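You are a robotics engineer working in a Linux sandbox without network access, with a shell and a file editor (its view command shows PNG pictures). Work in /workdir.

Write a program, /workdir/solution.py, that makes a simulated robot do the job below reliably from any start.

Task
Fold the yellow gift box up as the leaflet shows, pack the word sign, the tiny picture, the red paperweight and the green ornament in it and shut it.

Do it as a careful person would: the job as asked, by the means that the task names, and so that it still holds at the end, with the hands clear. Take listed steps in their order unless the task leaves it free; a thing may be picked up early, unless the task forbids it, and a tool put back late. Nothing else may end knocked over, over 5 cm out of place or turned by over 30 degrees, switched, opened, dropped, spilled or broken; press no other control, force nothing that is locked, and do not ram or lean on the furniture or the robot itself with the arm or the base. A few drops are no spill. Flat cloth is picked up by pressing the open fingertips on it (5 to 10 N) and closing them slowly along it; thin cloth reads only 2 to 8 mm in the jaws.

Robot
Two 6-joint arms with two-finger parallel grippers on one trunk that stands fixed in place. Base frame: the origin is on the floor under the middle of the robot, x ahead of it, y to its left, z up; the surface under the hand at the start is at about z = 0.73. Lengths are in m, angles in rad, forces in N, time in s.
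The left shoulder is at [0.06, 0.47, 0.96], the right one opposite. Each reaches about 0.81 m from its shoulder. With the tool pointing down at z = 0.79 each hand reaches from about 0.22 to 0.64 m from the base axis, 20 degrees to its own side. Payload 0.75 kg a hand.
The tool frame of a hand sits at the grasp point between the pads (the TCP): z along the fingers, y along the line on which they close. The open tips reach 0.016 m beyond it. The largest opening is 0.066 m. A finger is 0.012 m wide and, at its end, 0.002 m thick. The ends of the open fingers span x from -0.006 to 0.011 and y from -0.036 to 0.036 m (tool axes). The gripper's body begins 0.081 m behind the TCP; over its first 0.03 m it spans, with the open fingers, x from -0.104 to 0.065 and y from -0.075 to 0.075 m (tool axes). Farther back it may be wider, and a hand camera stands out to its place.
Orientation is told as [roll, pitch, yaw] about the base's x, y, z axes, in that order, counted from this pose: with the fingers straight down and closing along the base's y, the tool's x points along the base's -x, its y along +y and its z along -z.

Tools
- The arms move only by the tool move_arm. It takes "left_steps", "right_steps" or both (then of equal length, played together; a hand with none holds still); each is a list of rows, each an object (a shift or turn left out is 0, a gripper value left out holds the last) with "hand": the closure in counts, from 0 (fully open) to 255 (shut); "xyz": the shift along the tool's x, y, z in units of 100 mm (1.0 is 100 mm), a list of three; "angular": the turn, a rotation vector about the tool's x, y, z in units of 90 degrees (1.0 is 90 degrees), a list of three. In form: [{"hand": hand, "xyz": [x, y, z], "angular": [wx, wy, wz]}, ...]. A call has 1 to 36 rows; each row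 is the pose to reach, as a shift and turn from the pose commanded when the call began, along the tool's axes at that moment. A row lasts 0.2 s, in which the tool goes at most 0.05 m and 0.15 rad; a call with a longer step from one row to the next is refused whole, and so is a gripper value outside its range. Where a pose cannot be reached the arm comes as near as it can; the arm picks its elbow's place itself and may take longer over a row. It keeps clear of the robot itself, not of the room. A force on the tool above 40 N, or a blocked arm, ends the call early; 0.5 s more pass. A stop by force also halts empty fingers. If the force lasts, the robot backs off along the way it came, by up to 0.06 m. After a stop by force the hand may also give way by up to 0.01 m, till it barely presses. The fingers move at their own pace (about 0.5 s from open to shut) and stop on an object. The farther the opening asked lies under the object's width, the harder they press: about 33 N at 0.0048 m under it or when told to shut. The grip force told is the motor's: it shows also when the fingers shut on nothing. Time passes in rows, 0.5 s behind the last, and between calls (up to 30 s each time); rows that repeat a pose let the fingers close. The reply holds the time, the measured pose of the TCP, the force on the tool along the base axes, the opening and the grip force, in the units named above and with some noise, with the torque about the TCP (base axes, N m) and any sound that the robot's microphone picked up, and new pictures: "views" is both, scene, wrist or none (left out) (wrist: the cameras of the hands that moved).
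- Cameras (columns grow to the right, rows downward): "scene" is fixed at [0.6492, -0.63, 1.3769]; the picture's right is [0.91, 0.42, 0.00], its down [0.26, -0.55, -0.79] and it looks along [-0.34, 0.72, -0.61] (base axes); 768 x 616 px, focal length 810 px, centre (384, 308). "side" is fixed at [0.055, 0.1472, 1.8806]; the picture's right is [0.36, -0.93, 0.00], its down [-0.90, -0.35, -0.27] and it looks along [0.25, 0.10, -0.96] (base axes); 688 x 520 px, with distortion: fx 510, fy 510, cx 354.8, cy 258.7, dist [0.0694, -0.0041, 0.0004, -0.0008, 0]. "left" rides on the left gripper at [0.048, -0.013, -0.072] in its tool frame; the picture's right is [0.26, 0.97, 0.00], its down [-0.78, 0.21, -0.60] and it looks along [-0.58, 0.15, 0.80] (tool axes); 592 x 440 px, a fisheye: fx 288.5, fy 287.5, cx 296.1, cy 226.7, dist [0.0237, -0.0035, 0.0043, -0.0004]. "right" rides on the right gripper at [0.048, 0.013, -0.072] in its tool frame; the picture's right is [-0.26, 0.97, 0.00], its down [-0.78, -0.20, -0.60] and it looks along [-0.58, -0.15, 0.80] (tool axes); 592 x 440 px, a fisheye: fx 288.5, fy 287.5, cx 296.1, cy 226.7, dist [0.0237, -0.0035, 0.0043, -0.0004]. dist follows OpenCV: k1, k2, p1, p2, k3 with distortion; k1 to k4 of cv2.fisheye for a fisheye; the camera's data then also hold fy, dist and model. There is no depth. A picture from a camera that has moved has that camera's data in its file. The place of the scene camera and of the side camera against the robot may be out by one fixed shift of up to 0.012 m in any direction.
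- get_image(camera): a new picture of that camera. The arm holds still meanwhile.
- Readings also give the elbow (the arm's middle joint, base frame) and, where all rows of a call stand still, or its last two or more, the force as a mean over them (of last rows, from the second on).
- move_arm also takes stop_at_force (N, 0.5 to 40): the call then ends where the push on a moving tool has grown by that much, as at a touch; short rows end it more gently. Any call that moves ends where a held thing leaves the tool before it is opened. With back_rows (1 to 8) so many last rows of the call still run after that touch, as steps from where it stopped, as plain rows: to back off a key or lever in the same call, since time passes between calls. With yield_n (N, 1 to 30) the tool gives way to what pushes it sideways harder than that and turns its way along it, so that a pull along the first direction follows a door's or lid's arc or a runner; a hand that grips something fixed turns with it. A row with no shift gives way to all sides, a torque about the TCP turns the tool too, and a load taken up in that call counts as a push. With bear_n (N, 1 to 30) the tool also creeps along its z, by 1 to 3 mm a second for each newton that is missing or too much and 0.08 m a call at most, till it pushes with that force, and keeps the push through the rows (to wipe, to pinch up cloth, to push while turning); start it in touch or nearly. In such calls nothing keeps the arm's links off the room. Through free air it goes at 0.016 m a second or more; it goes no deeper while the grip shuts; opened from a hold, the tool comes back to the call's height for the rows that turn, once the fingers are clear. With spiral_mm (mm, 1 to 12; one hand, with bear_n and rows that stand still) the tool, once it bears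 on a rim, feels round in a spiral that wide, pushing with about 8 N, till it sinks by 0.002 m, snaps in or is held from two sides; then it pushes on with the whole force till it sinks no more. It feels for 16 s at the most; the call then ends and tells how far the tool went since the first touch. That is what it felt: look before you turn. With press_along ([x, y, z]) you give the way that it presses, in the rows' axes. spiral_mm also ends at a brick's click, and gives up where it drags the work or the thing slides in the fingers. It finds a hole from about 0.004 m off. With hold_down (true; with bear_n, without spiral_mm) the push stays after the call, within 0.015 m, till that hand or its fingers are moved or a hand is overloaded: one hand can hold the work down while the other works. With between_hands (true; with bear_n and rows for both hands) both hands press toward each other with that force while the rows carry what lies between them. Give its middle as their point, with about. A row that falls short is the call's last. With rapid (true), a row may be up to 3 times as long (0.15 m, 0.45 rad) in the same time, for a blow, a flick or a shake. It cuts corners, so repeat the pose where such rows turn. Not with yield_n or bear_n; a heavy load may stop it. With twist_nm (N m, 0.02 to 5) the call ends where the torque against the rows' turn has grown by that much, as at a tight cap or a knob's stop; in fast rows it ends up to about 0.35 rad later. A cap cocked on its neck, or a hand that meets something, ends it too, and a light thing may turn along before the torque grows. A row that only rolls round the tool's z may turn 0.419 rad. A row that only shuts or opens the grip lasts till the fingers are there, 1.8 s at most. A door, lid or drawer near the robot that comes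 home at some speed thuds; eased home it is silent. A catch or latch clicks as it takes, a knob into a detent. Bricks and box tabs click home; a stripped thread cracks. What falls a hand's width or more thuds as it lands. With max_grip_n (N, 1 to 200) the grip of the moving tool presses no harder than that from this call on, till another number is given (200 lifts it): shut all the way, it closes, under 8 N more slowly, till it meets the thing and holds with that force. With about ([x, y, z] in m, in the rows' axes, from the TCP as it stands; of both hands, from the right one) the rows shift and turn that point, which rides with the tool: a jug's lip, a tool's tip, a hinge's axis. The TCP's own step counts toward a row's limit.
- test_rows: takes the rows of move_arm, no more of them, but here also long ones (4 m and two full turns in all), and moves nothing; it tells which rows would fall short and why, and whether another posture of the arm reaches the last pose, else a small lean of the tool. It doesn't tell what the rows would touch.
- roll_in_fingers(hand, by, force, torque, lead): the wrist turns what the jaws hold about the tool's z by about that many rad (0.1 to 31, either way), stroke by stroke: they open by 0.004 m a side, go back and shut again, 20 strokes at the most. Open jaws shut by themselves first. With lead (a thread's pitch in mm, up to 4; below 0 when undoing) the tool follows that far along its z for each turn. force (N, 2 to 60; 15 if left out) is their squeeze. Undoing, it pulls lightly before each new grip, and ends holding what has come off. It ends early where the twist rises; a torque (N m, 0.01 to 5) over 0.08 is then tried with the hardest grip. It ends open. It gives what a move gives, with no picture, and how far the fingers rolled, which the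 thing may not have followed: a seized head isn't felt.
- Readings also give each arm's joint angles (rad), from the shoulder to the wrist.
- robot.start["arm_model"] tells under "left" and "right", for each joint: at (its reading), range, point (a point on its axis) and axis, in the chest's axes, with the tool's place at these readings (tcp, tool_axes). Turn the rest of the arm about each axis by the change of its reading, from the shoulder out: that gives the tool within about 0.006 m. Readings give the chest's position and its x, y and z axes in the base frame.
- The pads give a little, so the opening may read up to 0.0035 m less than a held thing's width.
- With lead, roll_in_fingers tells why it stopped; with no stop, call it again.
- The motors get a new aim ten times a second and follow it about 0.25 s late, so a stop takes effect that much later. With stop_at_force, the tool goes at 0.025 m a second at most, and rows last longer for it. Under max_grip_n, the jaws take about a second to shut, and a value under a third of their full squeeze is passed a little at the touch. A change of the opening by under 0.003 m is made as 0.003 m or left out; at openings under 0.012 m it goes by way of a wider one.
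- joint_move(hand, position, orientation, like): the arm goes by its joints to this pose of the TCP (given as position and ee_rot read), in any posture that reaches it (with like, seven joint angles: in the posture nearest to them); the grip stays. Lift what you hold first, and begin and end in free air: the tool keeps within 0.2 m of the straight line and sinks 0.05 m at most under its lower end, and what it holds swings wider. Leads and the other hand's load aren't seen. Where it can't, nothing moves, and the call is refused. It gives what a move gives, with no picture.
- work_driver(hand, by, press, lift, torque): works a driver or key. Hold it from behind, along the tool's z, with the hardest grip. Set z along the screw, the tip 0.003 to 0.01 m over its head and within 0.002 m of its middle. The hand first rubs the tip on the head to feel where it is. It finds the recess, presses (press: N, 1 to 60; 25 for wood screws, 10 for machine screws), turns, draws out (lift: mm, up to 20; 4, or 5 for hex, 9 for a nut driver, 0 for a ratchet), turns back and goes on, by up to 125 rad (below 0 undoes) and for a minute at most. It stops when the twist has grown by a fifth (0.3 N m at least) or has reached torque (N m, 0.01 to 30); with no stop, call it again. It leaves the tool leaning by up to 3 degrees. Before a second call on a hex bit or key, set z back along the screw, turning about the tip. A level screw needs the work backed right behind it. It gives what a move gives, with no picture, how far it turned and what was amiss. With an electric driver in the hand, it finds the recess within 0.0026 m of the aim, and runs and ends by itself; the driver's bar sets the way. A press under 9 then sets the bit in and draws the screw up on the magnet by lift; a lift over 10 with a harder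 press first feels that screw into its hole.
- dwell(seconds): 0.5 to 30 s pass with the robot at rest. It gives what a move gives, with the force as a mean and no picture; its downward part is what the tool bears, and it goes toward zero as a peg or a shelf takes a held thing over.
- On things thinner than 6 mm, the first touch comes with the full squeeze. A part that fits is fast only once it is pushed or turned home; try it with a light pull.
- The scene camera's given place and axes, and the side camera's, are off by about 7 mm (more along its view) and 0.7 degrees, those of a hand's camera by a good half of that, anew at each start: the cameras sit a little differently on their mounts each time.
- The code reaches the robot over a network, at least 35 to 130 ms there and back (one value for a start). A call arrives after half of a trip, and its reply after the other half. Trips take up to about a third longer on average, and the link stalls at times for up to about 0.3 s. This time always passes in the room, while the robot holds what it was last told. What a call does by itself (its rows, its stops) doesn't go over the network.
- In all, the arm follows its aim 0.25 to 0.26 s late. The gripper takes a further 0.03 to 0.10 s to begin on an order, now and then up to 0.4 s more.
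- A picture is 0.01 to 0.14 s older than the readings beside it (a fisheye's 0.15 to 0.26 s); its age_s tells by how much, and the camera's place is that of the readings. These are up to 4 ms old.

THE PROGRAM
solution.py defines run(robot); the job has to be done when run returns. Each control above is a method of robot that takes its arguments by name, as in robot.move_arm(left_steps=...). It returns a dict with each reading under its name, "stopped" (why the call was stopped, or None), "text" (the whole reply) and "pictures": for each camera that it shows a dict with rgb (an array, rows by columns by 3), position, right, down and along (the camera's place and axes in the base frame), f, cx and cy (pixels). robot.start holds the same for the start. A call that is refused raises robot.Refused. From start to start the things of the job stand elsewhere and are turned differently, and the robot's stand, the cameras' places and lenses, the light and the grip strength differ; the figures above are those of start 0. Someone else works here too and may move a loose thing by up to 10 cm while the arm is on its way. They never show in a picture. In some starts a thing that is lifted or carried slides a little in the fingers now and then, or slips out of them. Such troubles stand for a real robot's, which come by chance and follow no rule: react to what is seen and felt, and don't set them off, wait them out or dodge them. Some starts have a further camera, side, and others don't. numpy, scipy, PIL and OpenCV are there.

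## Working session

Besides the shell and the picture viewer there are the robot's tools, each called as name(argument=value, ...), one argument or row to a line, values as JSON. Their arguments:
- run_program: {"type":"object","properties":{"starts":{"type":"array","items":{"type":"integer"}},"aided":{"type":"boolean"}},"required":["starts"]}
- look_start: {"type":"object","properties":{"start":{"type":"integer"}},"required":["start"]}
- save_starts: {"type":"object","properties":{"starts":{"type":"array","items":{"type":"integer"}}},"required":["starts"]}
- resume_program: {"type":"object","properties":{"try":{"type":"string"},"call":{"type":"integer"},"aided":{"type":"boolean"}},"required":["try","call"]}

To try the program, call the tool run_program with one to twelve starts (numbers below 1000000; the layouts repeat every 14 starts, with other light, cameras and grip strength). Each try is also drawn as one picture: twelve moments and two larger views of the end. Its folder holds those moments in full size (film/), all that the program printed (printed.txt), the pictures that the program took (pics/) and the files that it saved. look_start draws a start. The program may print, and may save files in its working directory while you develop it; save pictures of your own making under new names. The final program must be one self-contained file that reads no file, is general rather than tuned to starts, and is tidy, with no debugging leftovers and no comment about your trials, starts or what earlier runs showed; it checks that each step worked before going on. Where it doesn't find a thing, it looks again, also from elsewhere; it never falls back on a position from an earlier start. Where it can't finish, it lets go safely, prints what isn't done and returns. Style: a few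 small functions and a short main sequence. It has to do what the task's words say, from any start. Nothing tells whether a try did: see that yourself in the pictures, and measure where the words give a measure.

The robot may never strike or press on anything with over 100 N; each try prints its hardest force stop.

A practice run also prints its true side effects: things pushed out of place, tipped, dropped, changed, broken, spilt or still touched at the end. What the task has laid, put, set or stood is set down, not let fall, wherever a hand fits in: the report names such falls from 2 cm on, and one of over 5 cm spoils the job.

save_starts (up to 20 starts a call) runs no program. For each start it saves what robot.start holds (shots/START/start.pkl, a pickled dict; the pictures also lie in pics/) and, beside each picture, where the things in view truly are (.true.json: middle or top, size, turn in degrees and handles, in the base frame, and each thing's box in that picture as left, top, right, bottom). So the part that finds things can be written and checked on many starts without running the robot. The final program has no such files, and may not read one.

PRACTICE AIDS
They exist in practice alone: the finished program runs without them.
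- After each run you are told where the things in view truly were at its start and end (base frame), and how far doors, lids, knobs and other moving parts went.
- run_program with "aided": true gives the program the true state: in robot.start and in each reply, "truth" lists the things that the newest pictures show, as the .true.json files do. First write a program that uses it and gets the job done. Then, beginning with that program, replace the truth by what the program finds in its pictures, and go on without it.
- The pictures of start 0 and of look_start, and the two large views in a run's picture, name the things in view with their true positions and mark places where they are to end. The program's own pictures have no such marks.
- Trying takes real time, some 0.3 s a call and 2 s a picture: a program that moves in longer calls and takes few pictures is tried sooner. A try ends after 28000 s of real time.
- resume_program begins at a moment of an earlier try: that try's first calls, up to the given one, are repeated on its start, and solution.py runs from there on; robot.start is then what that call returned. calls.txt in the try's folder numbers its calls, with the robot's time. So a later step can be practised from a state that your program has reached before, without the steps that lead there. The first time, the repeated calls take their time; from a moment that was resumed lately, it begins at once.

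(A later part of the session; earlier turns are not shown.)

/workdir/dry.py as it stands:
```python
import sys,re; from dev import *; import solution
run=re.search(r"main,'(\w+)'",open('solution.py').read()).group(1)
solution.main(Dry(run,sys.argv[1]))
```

```bash
cd /workdir && ls && wc -l src/*.py ops.py pack.py item.py dev.py dry.py build.py && cat build.py
```

```text
__pycache__
box.py
build.py
calls.py
core.py
dev.py
dry.py
geo.py
item.py
lay.py
lib.py
mont.py
off.py
old
ops.py
ov.py
ov2.py
pack.py
pics
plot.py
rig.py
runs
scan.py
see.py
shots
sol_tuck.py
solution.py
src
start0
t5.py
t6.py
tables.pkl
track.py
  130 src/p1.py
  237 src/p2.py
  131 src/p3.py
  258 src/p4.py
  372 ops.py
  127 pack.py
   42 item.py
   72 dev.py
    3 dry.py
    2 build.py
 1374 total
import glob
open('/workdir/box.py','w').write(''.join(open(f).read() for f in sorted(glob.glob('/workdir/src/p*.py'))).rstrip()+'\n')
```

```bash
cd /workdir && cat src/p1.py src/p2.py
```

```text
"""Folds the gift box as its leaflet shows, packs the four gifts in it and shuts it.

Poses are 4x4 matrices in the base frame, in m. Points on the box, the gifts and the fingers are in mm,
and crease angles in degrees. The box's frame lies under the middle of its base, with y towards the lid.
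"""
import re
from collections import namedtuple
from itertools import product

import cv2
import numpy as np
from numpy.linalg import inv, norm
from scipy.ndimage import gaussian_filter, gaussian_filter1d, map_coordinates, maximum_filter1d
from scipy.spatial import cKDTree
from scipy.spatial.transform import Rotation

X, Y, Z = np.eye(3)
TABLE = 0.73


class Trouble(Exception):
    """Something did not go as planned."""


# ---------------------------------------------------------------- geometry

def sin(degrees):
    return np.sin(np.radians(degrees))


def cos(degrees):
    return np.cos(np.radians(degrees))


def unit(v):
    return np.asarray(v, float) / norm(v)


def turn(axis, degrees):
    """The rotation about a unit axis."""
    K = np.array([[0, -axis[2], axis[1]], [axis[2], 0, -axis[0]], [-axis[1], axis[0], 0]])
    return np.eye(3) + sin(degrees) * K + (1 - cos(degrees)) * K @ K


def rotvec(R):
    return Rotation.from_matrix(R).as_rotvec()


def pose(position, axes=np.eye(3)):
    T = np.eye(4)
    T[:3, :3], T[:3, 3] = axes, position
    return T


def twist(six):
    return pose(six[:3], Rotation.from_rotvec(six[3:]).as_matrix())


def apply(T, points):
    return np.asarray(points) @ T[:3, :3].T + T[:3, 3]


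def moved(T, mm):
    return pose(np.asarray(mm) / 1000) @ T


def backed(T, mm):
    """The tool's pose drawn back along its fingers."""
    return moved(T, -T[:3, 2] * mm)


def blend(A, B, share):
    step = Rotation.from_rotvec(share * rotvec(A[:3, :3].T @ B[:3, :3])).as_matrix()
    return pose(A[:3, 3] * (1 - share) + B[:3, 3] * share, A[:3, :3] @ step)


def gap(A, B):
    """The distance (m) and the angle (rad) between two poses."""
    return norm(A[:3, 3] - B[:3, 3]), norm(rotvec(A[:3, :3].T @ B[:3, :3]))


def aim(fingers, back):
    """Tool axes with the fingers along one direction and the hand's bulky side towards another."""
    z = unit(fingers)
    x = -unit(back - (back @ z) * z)
    return np.array([x, np.cross(z, x), z]).T


def lean(way, tilt, back=None):
    """Tool axes with the fingers tilted from straight down towards a level direction."""
    return aim(unit(way) * sin(tilt) - Z * cos(tilt), way if back is None else back)


def block(*spans, step=12):
    """Points on the faces of a cuboid."""
    axes = [np.linspace(low, high, int((high - low) / step) + 2) for low, high in spans]
    points = np.stack(np.meshgrid(*axes), -1).reshape(-1, 3)
    return points[((points == points.min(0)) | (points == points.max(0))).any(1)]


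def cloud(*parts):
    return cKDTree(np.vstack([np.zeros(3), *parts]))


def distance(things, points):
    """How near (mm, 60 at the most) the points come to a cloud."""
    return min(things.query(points, distance_upper_bound=0.06)[0].min(), 0.06) * 1000


class Frame:
    """A frame that lies on the table."""

    def __init__(self, x, y, yaw):
        self.x, self.y, self.yaw = x, y, yaw
        self.T = pose([x, y, TABLE], turn(Z, yaw))

    def point(self, mm):
        return apply(self.T, np.asarray(mm) / 1000)

    def way(self, v):
        return self.T[:3, :3] @ v

    def local(self, points):
        return apply(inv(self.T), points) * 1000

    def tool(self, mm, axes, finger):
        """The tool's pose, with these axes, that puts a point of the fingers at a point of the frame."""
        return self.T @ pose((np.asarray(mm) - axes @ finger) / 1000, axes)


# ---------------------------------------------------------------- the arms

HANDS = {'left': -1, 'right': 1}
DOWN = np.diag([-1.0, 1, -1])
OPEN = 66
TIP = np.array([0, 0, 16.0])
LIMITS = np.array([[-3.1, 3.1], [-1.8, 1.25], [0.45, 3.1], [-3.1, 3.1], [0.03, 2.2], [-3.1, 3.1]])
STIFFNESS = np.array([70, 280, 330, 32, 130, 30.0])  # N m per rad
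# How far the joints stay behind their orders (rad), as a constant and per m of reach.
SAG = np.array([[0, 22, -13, 0, 8, 0], [0, -60, 35, 0, -20, 0]]) / 1000
DEADBAND = np.array([[1.4, 3.5, 7.5, 3.7, 3.2, 1.5], [0, 23, 0, 0, 0, 0]]) / 1000
# The robot's own shelf lies behind this x and below this z.
SHELF = 0.175, 0.85
FINGER = np.array([(x * (6 + 21 * min(t, 1)), y, 16 - 64 * t) for t in np.arange(0, 1.45, 0.12)
                   for x in (-1, 0, 1) for y in (4 * min(t, 1), 2 + 26 * min(t, 1))])
PALM = np.vstack([block((-22, 18), (-77, 77), (-100, -75)), block((-40, 22), (-32, 32), (-230, -100), step=16),
                  block((-120, -40), (-23, 23), (-140, -96), step=16), block((18, 65), (-22, 22), (-95, -70), step=16)])
FOREARM = np.array([(cos(a), sin(a)) for a in range(0, 360, 45)]) * 0.03


def wrapped(angle):
    return (angle + np.pi) % (2 * np.pi) - np.pi


def toe(axes, across=0.0):
    """The lowest point of the shut fingertips, or of the one whose inner face is that far from the middle."""
    return np.array([-6 * np.clip(axes[2, 0] * 20, -1, 1), across or -2 * np.clip(axes[2, 1] * 5, -1, 1), 16])


def fingertip(axes, way, opening):
    """The tip of the finger that lies towards a direction."""
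    return np.array([0, opening / 2 * np.sign(axes[:, 1] @ way), 16])


class Arm:
    """One arm: its shape, its errors, where it is, and what it must be told to get somewhere."""

    def __init__(self, name, reply):
        self.name, self.side = name, HANDS[name]
        self.shoulder = np.array([0.06, -0.47 * self.side, 0.96])
        self.offset, self.mount = np.zeros((2, 6))  # errors of the joints' readings and of the camera's place
        self.bias, self.sag, self.heading, self.load = np.zeros((4, 6))
        self.read(reply)
        self.command, self.goal, self.grip, self.astray = self.reading, self.q, OPEN, False

    def read(self, reply):
        name = self.name
        self.reading = pose(reply[name + '_position'], Rotation.from_euler('xyz', reply[name + '_ee_rot']).as_matrix() @ DOWN)
        self.opening = reply[name + '_opening'] * 1000
        self.q = np.delete(reply[name + '_joint angles'], 2)
        try:
            finer = self.joints(self.reading, self.q)
        except Trouble:
            return
        if np.abs(finer - self.q).max() < 0.01:
            self.q = finer

    def chain(self, q):
        """The tool's pose at these joint angles, a point on each joint's axis, and the axes."""
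        place, R, points, axes = self.shoulder, np.eye(3), [], []
        roll = Z * self.side
        for axis, angle, link in zip((roll, Y, Y, roll, Y, roll), np.degrees(q), (0 * Z, X * 0.06 + Z * 0.3, Z * 0.3, 0 * Z, 0 * Z, Z * 0.2)):
            points.append(place)
            axes.append(R @ axis)
            R = R @ turn(axis, angle)
            place = place + R @ link
        return pose(place, R), np.array(points), np.array(axes)

    def joints(self, T, near=None):
        """The joint angles that give a pose."""
        wrist = T[:3, 3] - 0.2 * T[:3, 2] - self.shoulder
        far, upper, bend = norm(wrist), np.hypot(0.06, 0.3), np.arctan2(0.06, 0.3)
        if far > upper + 0.299:
            raise Trouble('the %s hand does not reach' % self.name)
        swing = np.arctan2(wrist[1], wrist[0])
        lift = np.arctan2(norm(wrist[:2]), wrist[2]) - np.arccos((upper ** 2 + far ** 2 - 0.09) / (2 * upper * far)) - bend
        elbow = np.pi - np.arccos((upper ** 2 + 0.09 - far ** 2) / (0.6 * upper)) + bend
        M = (turn(Z, np.degrees(swing)) @ turn(Y, np.degrees(lift + elbow))).T @ T[:3, :3]
        first, pitch, last = np.arctan2(M[1, 2], M[0, 2]), np.arccos(np.clip(M[2, 2], -1, 1)), np.arctan2(M[2, 1], -M[2, 0])
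        postures = [np.array([self.side * swing, lift, elbow, self.side * wrapped(first + flip), pitch * np.cos(flip),
                              self.side * wrapped(last + flip)]) for flip in (0, np.pi)]
        return postures[0] if near is None else min(postures, key=lambda q: np.abs(wrapped(q - near)).sum())

    @property
    def pose(self):
        return self.chain(self.q + self.offset)[0]

    def point(self, finger):
        return apply(self.pose, np.asarray(finger) / 1000)

    def hull(self, q=None, opening=None):
        """Points on both fingers, the palm and the forearm; as they stand now, unless told otherwise."""
        T, points, axes = self.chain(self.q + self.offset if q is None else q)
        finger = FINGER + Y * (self.opening if opening is None else opening) / 2
        forearm = np.linspace(points[2], points[3], 14)[:, None] + FOREARM @ [axes[2], np.cross(axes[2], axes[3])]
        return [apply(T, part / 1000) for part in (finger, finger * (1, -1, 1), PALM)] + [forearm.reshape(-1, 3)]

    def sweep(self, poses, opening):
        """The arm's hulls at the poses, and the room (mm) left to its limits, the table and the shelf."""
        try:
            Q = np.array([self.joints(T) for T in poses])
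        except Trouble:
            return None, -np.inf
        slack = min((Q - LIMITS[:, 0]).min(), (LIMITS[:, 1] - Q).min(), 1.5 - np.abs(np.diff(Q, axis=0)).max(initial=0))
        if slack < 0:
            return None, -np.inf
        hulls = np.array([np.vstack(self.hull(q, opening)) for q in Q])
        shelf = np.maximum(hulls[..., 0] - SHELF[0], hulls[..., 2] - SHELF[1]).min()
        return hulls, min(slack * 150, shelf * 1000, (hulls[:, 2 * len(FINGER):, 2].min() - TABLE) * 1000)

    def orders(self, poses, forces=None, finger=TIP):
        """Joint orders that take the true tool through the poses while a point of the fingers exerts the forces."""
        q, before, orders = self.q if forces is None else self.goal, self.load, []
        for i, T in enumerate(poses):
            last, q = q, self.joints(T, q + self.offset) - self.offset
            _, points, axes = self.chain(q)
            if forces is None:
                self.load = before * max(0, 1 - (i + 1) / min(3, len(poses)))
            else:
                self.load = np.cross(axes, apply(T, finger / 1000) - points) @ forces[i] / STIFFNESS
            reach = np.array([1, norm((points[4] - points[0])[:2])])
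            self.heading = np.clip(self.heading + (q - last) / 0.0012, -1, 1)
            self.sag = reach @ SAG + self.bias
            orders.append(q + self.load + self.sag + self.heading * (reach @ DEADBAND))
        self.goal = q
        return orders

    def row(self, T):
        step = inv(self.command) @ T
        return dict(hand=int(round(255 * (1 - self.grip / OPEN))), xyz=(step[:3, 3] * 10).tolist(),
                    angular=(rotvec(step[:3, :3]) / (np.pi / 2)).tolist())


class Rig:
    """Moves both arms."""

    def __init__(self, robot):
        self.robot, self.heard, self.slipped = robot, '', False
        self.left, self.right = self.arms = [Arm(name, robot.start) for name in HANDS]

    def other(self, arm):
        return self.right if arm is self.left else self.left

    def call(self, control, **arguments):
        try:
            reply = getattr(self.robot, control)(**arguments)
        except self.robot.Refused as refusal:
            raise Trouble('a move was refused: %s' % refusal)
        self.heard += ' '.join(re.findall('heard: .*', reply['text']))
        if control != 'get_image':
            for arm in self.arms:
                arm.read(reply)
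        return reply

    def play(self, orders, **options):
        """Sends joint orders, {arm: [q, ...]}, as rows."""
        rows, last = [], {arm: arm.command for arm in orders}
        for i in range(max(map(len, orders.values()))):
            new = {arm: arm.chain(Q[min(i, len(Q) - 1)])[0] for arm, Q in orders.items()}
            count = int(max(max(np.divide(gap(last[arm], new[arm]), (0.048, 0.145))) for arm in orders)) + 1
            rows += [{arm: blend(last[arm], new[arm], (k + 1) / count) for arm in orders} for k in range(count)]
            last = new
        while rows:
            sent, rows = rows[:36], rows[36:]
            reply = self.call('move_arm', **{arm.name + '_steps': [arm.row(row[arm]) for row in sent] for arm in orders}, **options)
            for arm in orders:
                arm.command = sent[-1][arm]
            rows = self.unplayed(reply, sent) + rows

    def unplayed(self, reply, sent):
        """The rows that are to be sent again because a call ended early."""
        if 'out of reach' in reply['text']:
            for arm in sent[0]:
                arm.command, arm.load, arm.astray = arm.chain(arm.q + arm.sag)[0], np.zeros(6), True
            raise Trouble('a hand fell short')
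        if not reply['stopped']:
            return []
        for arm in self.arms:
            if arm in sent[0]:
                arm.command, arm.load = arm.reading, np.zeros(6)
            else:
                arm.astray = True
        if 'left the tool' not in reply['stopped']:
            raise Trouble('a hand was stopped by force')
        self.slipped = True
        rest = sent[int(re.search(r'row (\d+)', reply['stopped']).group(1)) - 1:]
        return [{arm: blend(arm.command, T, share) for arm, T in rest[0].items()} for share in (0.33, 0.67)] + rest

    def go(self, arm, *poses, step=15, grip=None, rest=1, free=True, **options):
        """Moves along straight lines, step mm to a row. Where the hand ends free, the miss corrects later orders."""
        path = [arm.pose]
        for T in poses:
            last = path[-1]
            count = max(1, int(np.ceil(max(np.divide(gap(last, T), (step / 1000, min(0.1, step * 0.008)))) - 1e-6)))
            path += [blend(last, T, (i + 1) / count) for i in range(count)]
        if step > 6:
            path[-1:] = [blend(*path[-2:], share) for share in (0.6, 0.9, 1)]
        if grip is not None:
            arm.grip = min(grip, OPEN)
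        start, Q = arm.q, arm.orders(path[1:])
        self.play({arm: Q + Q[-1:] * rest}, **options)
        miss = arm.goal - arm.q
        if free and rest and np.abs(miss).max() < 0.03:
            arm.bias = arm.bias + miss * np.where(np.abs(arm.q - start) > 0.004, 0.45, 0.15)

    def bear(self, arm, poses, forces, finger=TIP, **options):
        """Moves a row to a pose, with the forces."""
        Q = arm.orders(poses, forces, finger)
        self.play({arm: Q + Q[-1:]}, **options)

    def regain(self, arm):
        """Gives an arm whose command is in doubt a known one again."""
        arm.astray = False
        self.call('joint_move', hand=arm.name, position=arm.command[:3, 3].tolist(), like=np.insert(arm.q, 2, 0).tolist(),
                  orientation=Rotation.from_matrix(arm.command[:3, :3] @ DOWN).as_euler('xyz').tolist())

    def wait(self, seconds):
        self.call('dwell', seconds=seconds)


class Strut:
    """A hand that keeps its place along one direction by pushing as hard as that takes."""

    def __init__(self, arm, finger, way):
        self.arm, self.finger, self.way, self.force, self.target = arm, finger, way, 0.0, None

    def orders(self, T, extra=0):
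        self.target = apply(T, self.finger / 1000)
        return self.arm.orders([T] * 3, [self.way * self.force + extra] * 3, self.finger)

    def learn(self):
        _, points, axes = self.arm.chain(self.arm.q)
        place = self.arm.point(self.finger)
        give = ((np.cross(axes, place - points) @ self.way) ** 2 / STIFFNESS).sum()
        self.force = np.clip(self.force + 0.8 * ((self.target - place) @ self.way) / give, 0, 14)
```

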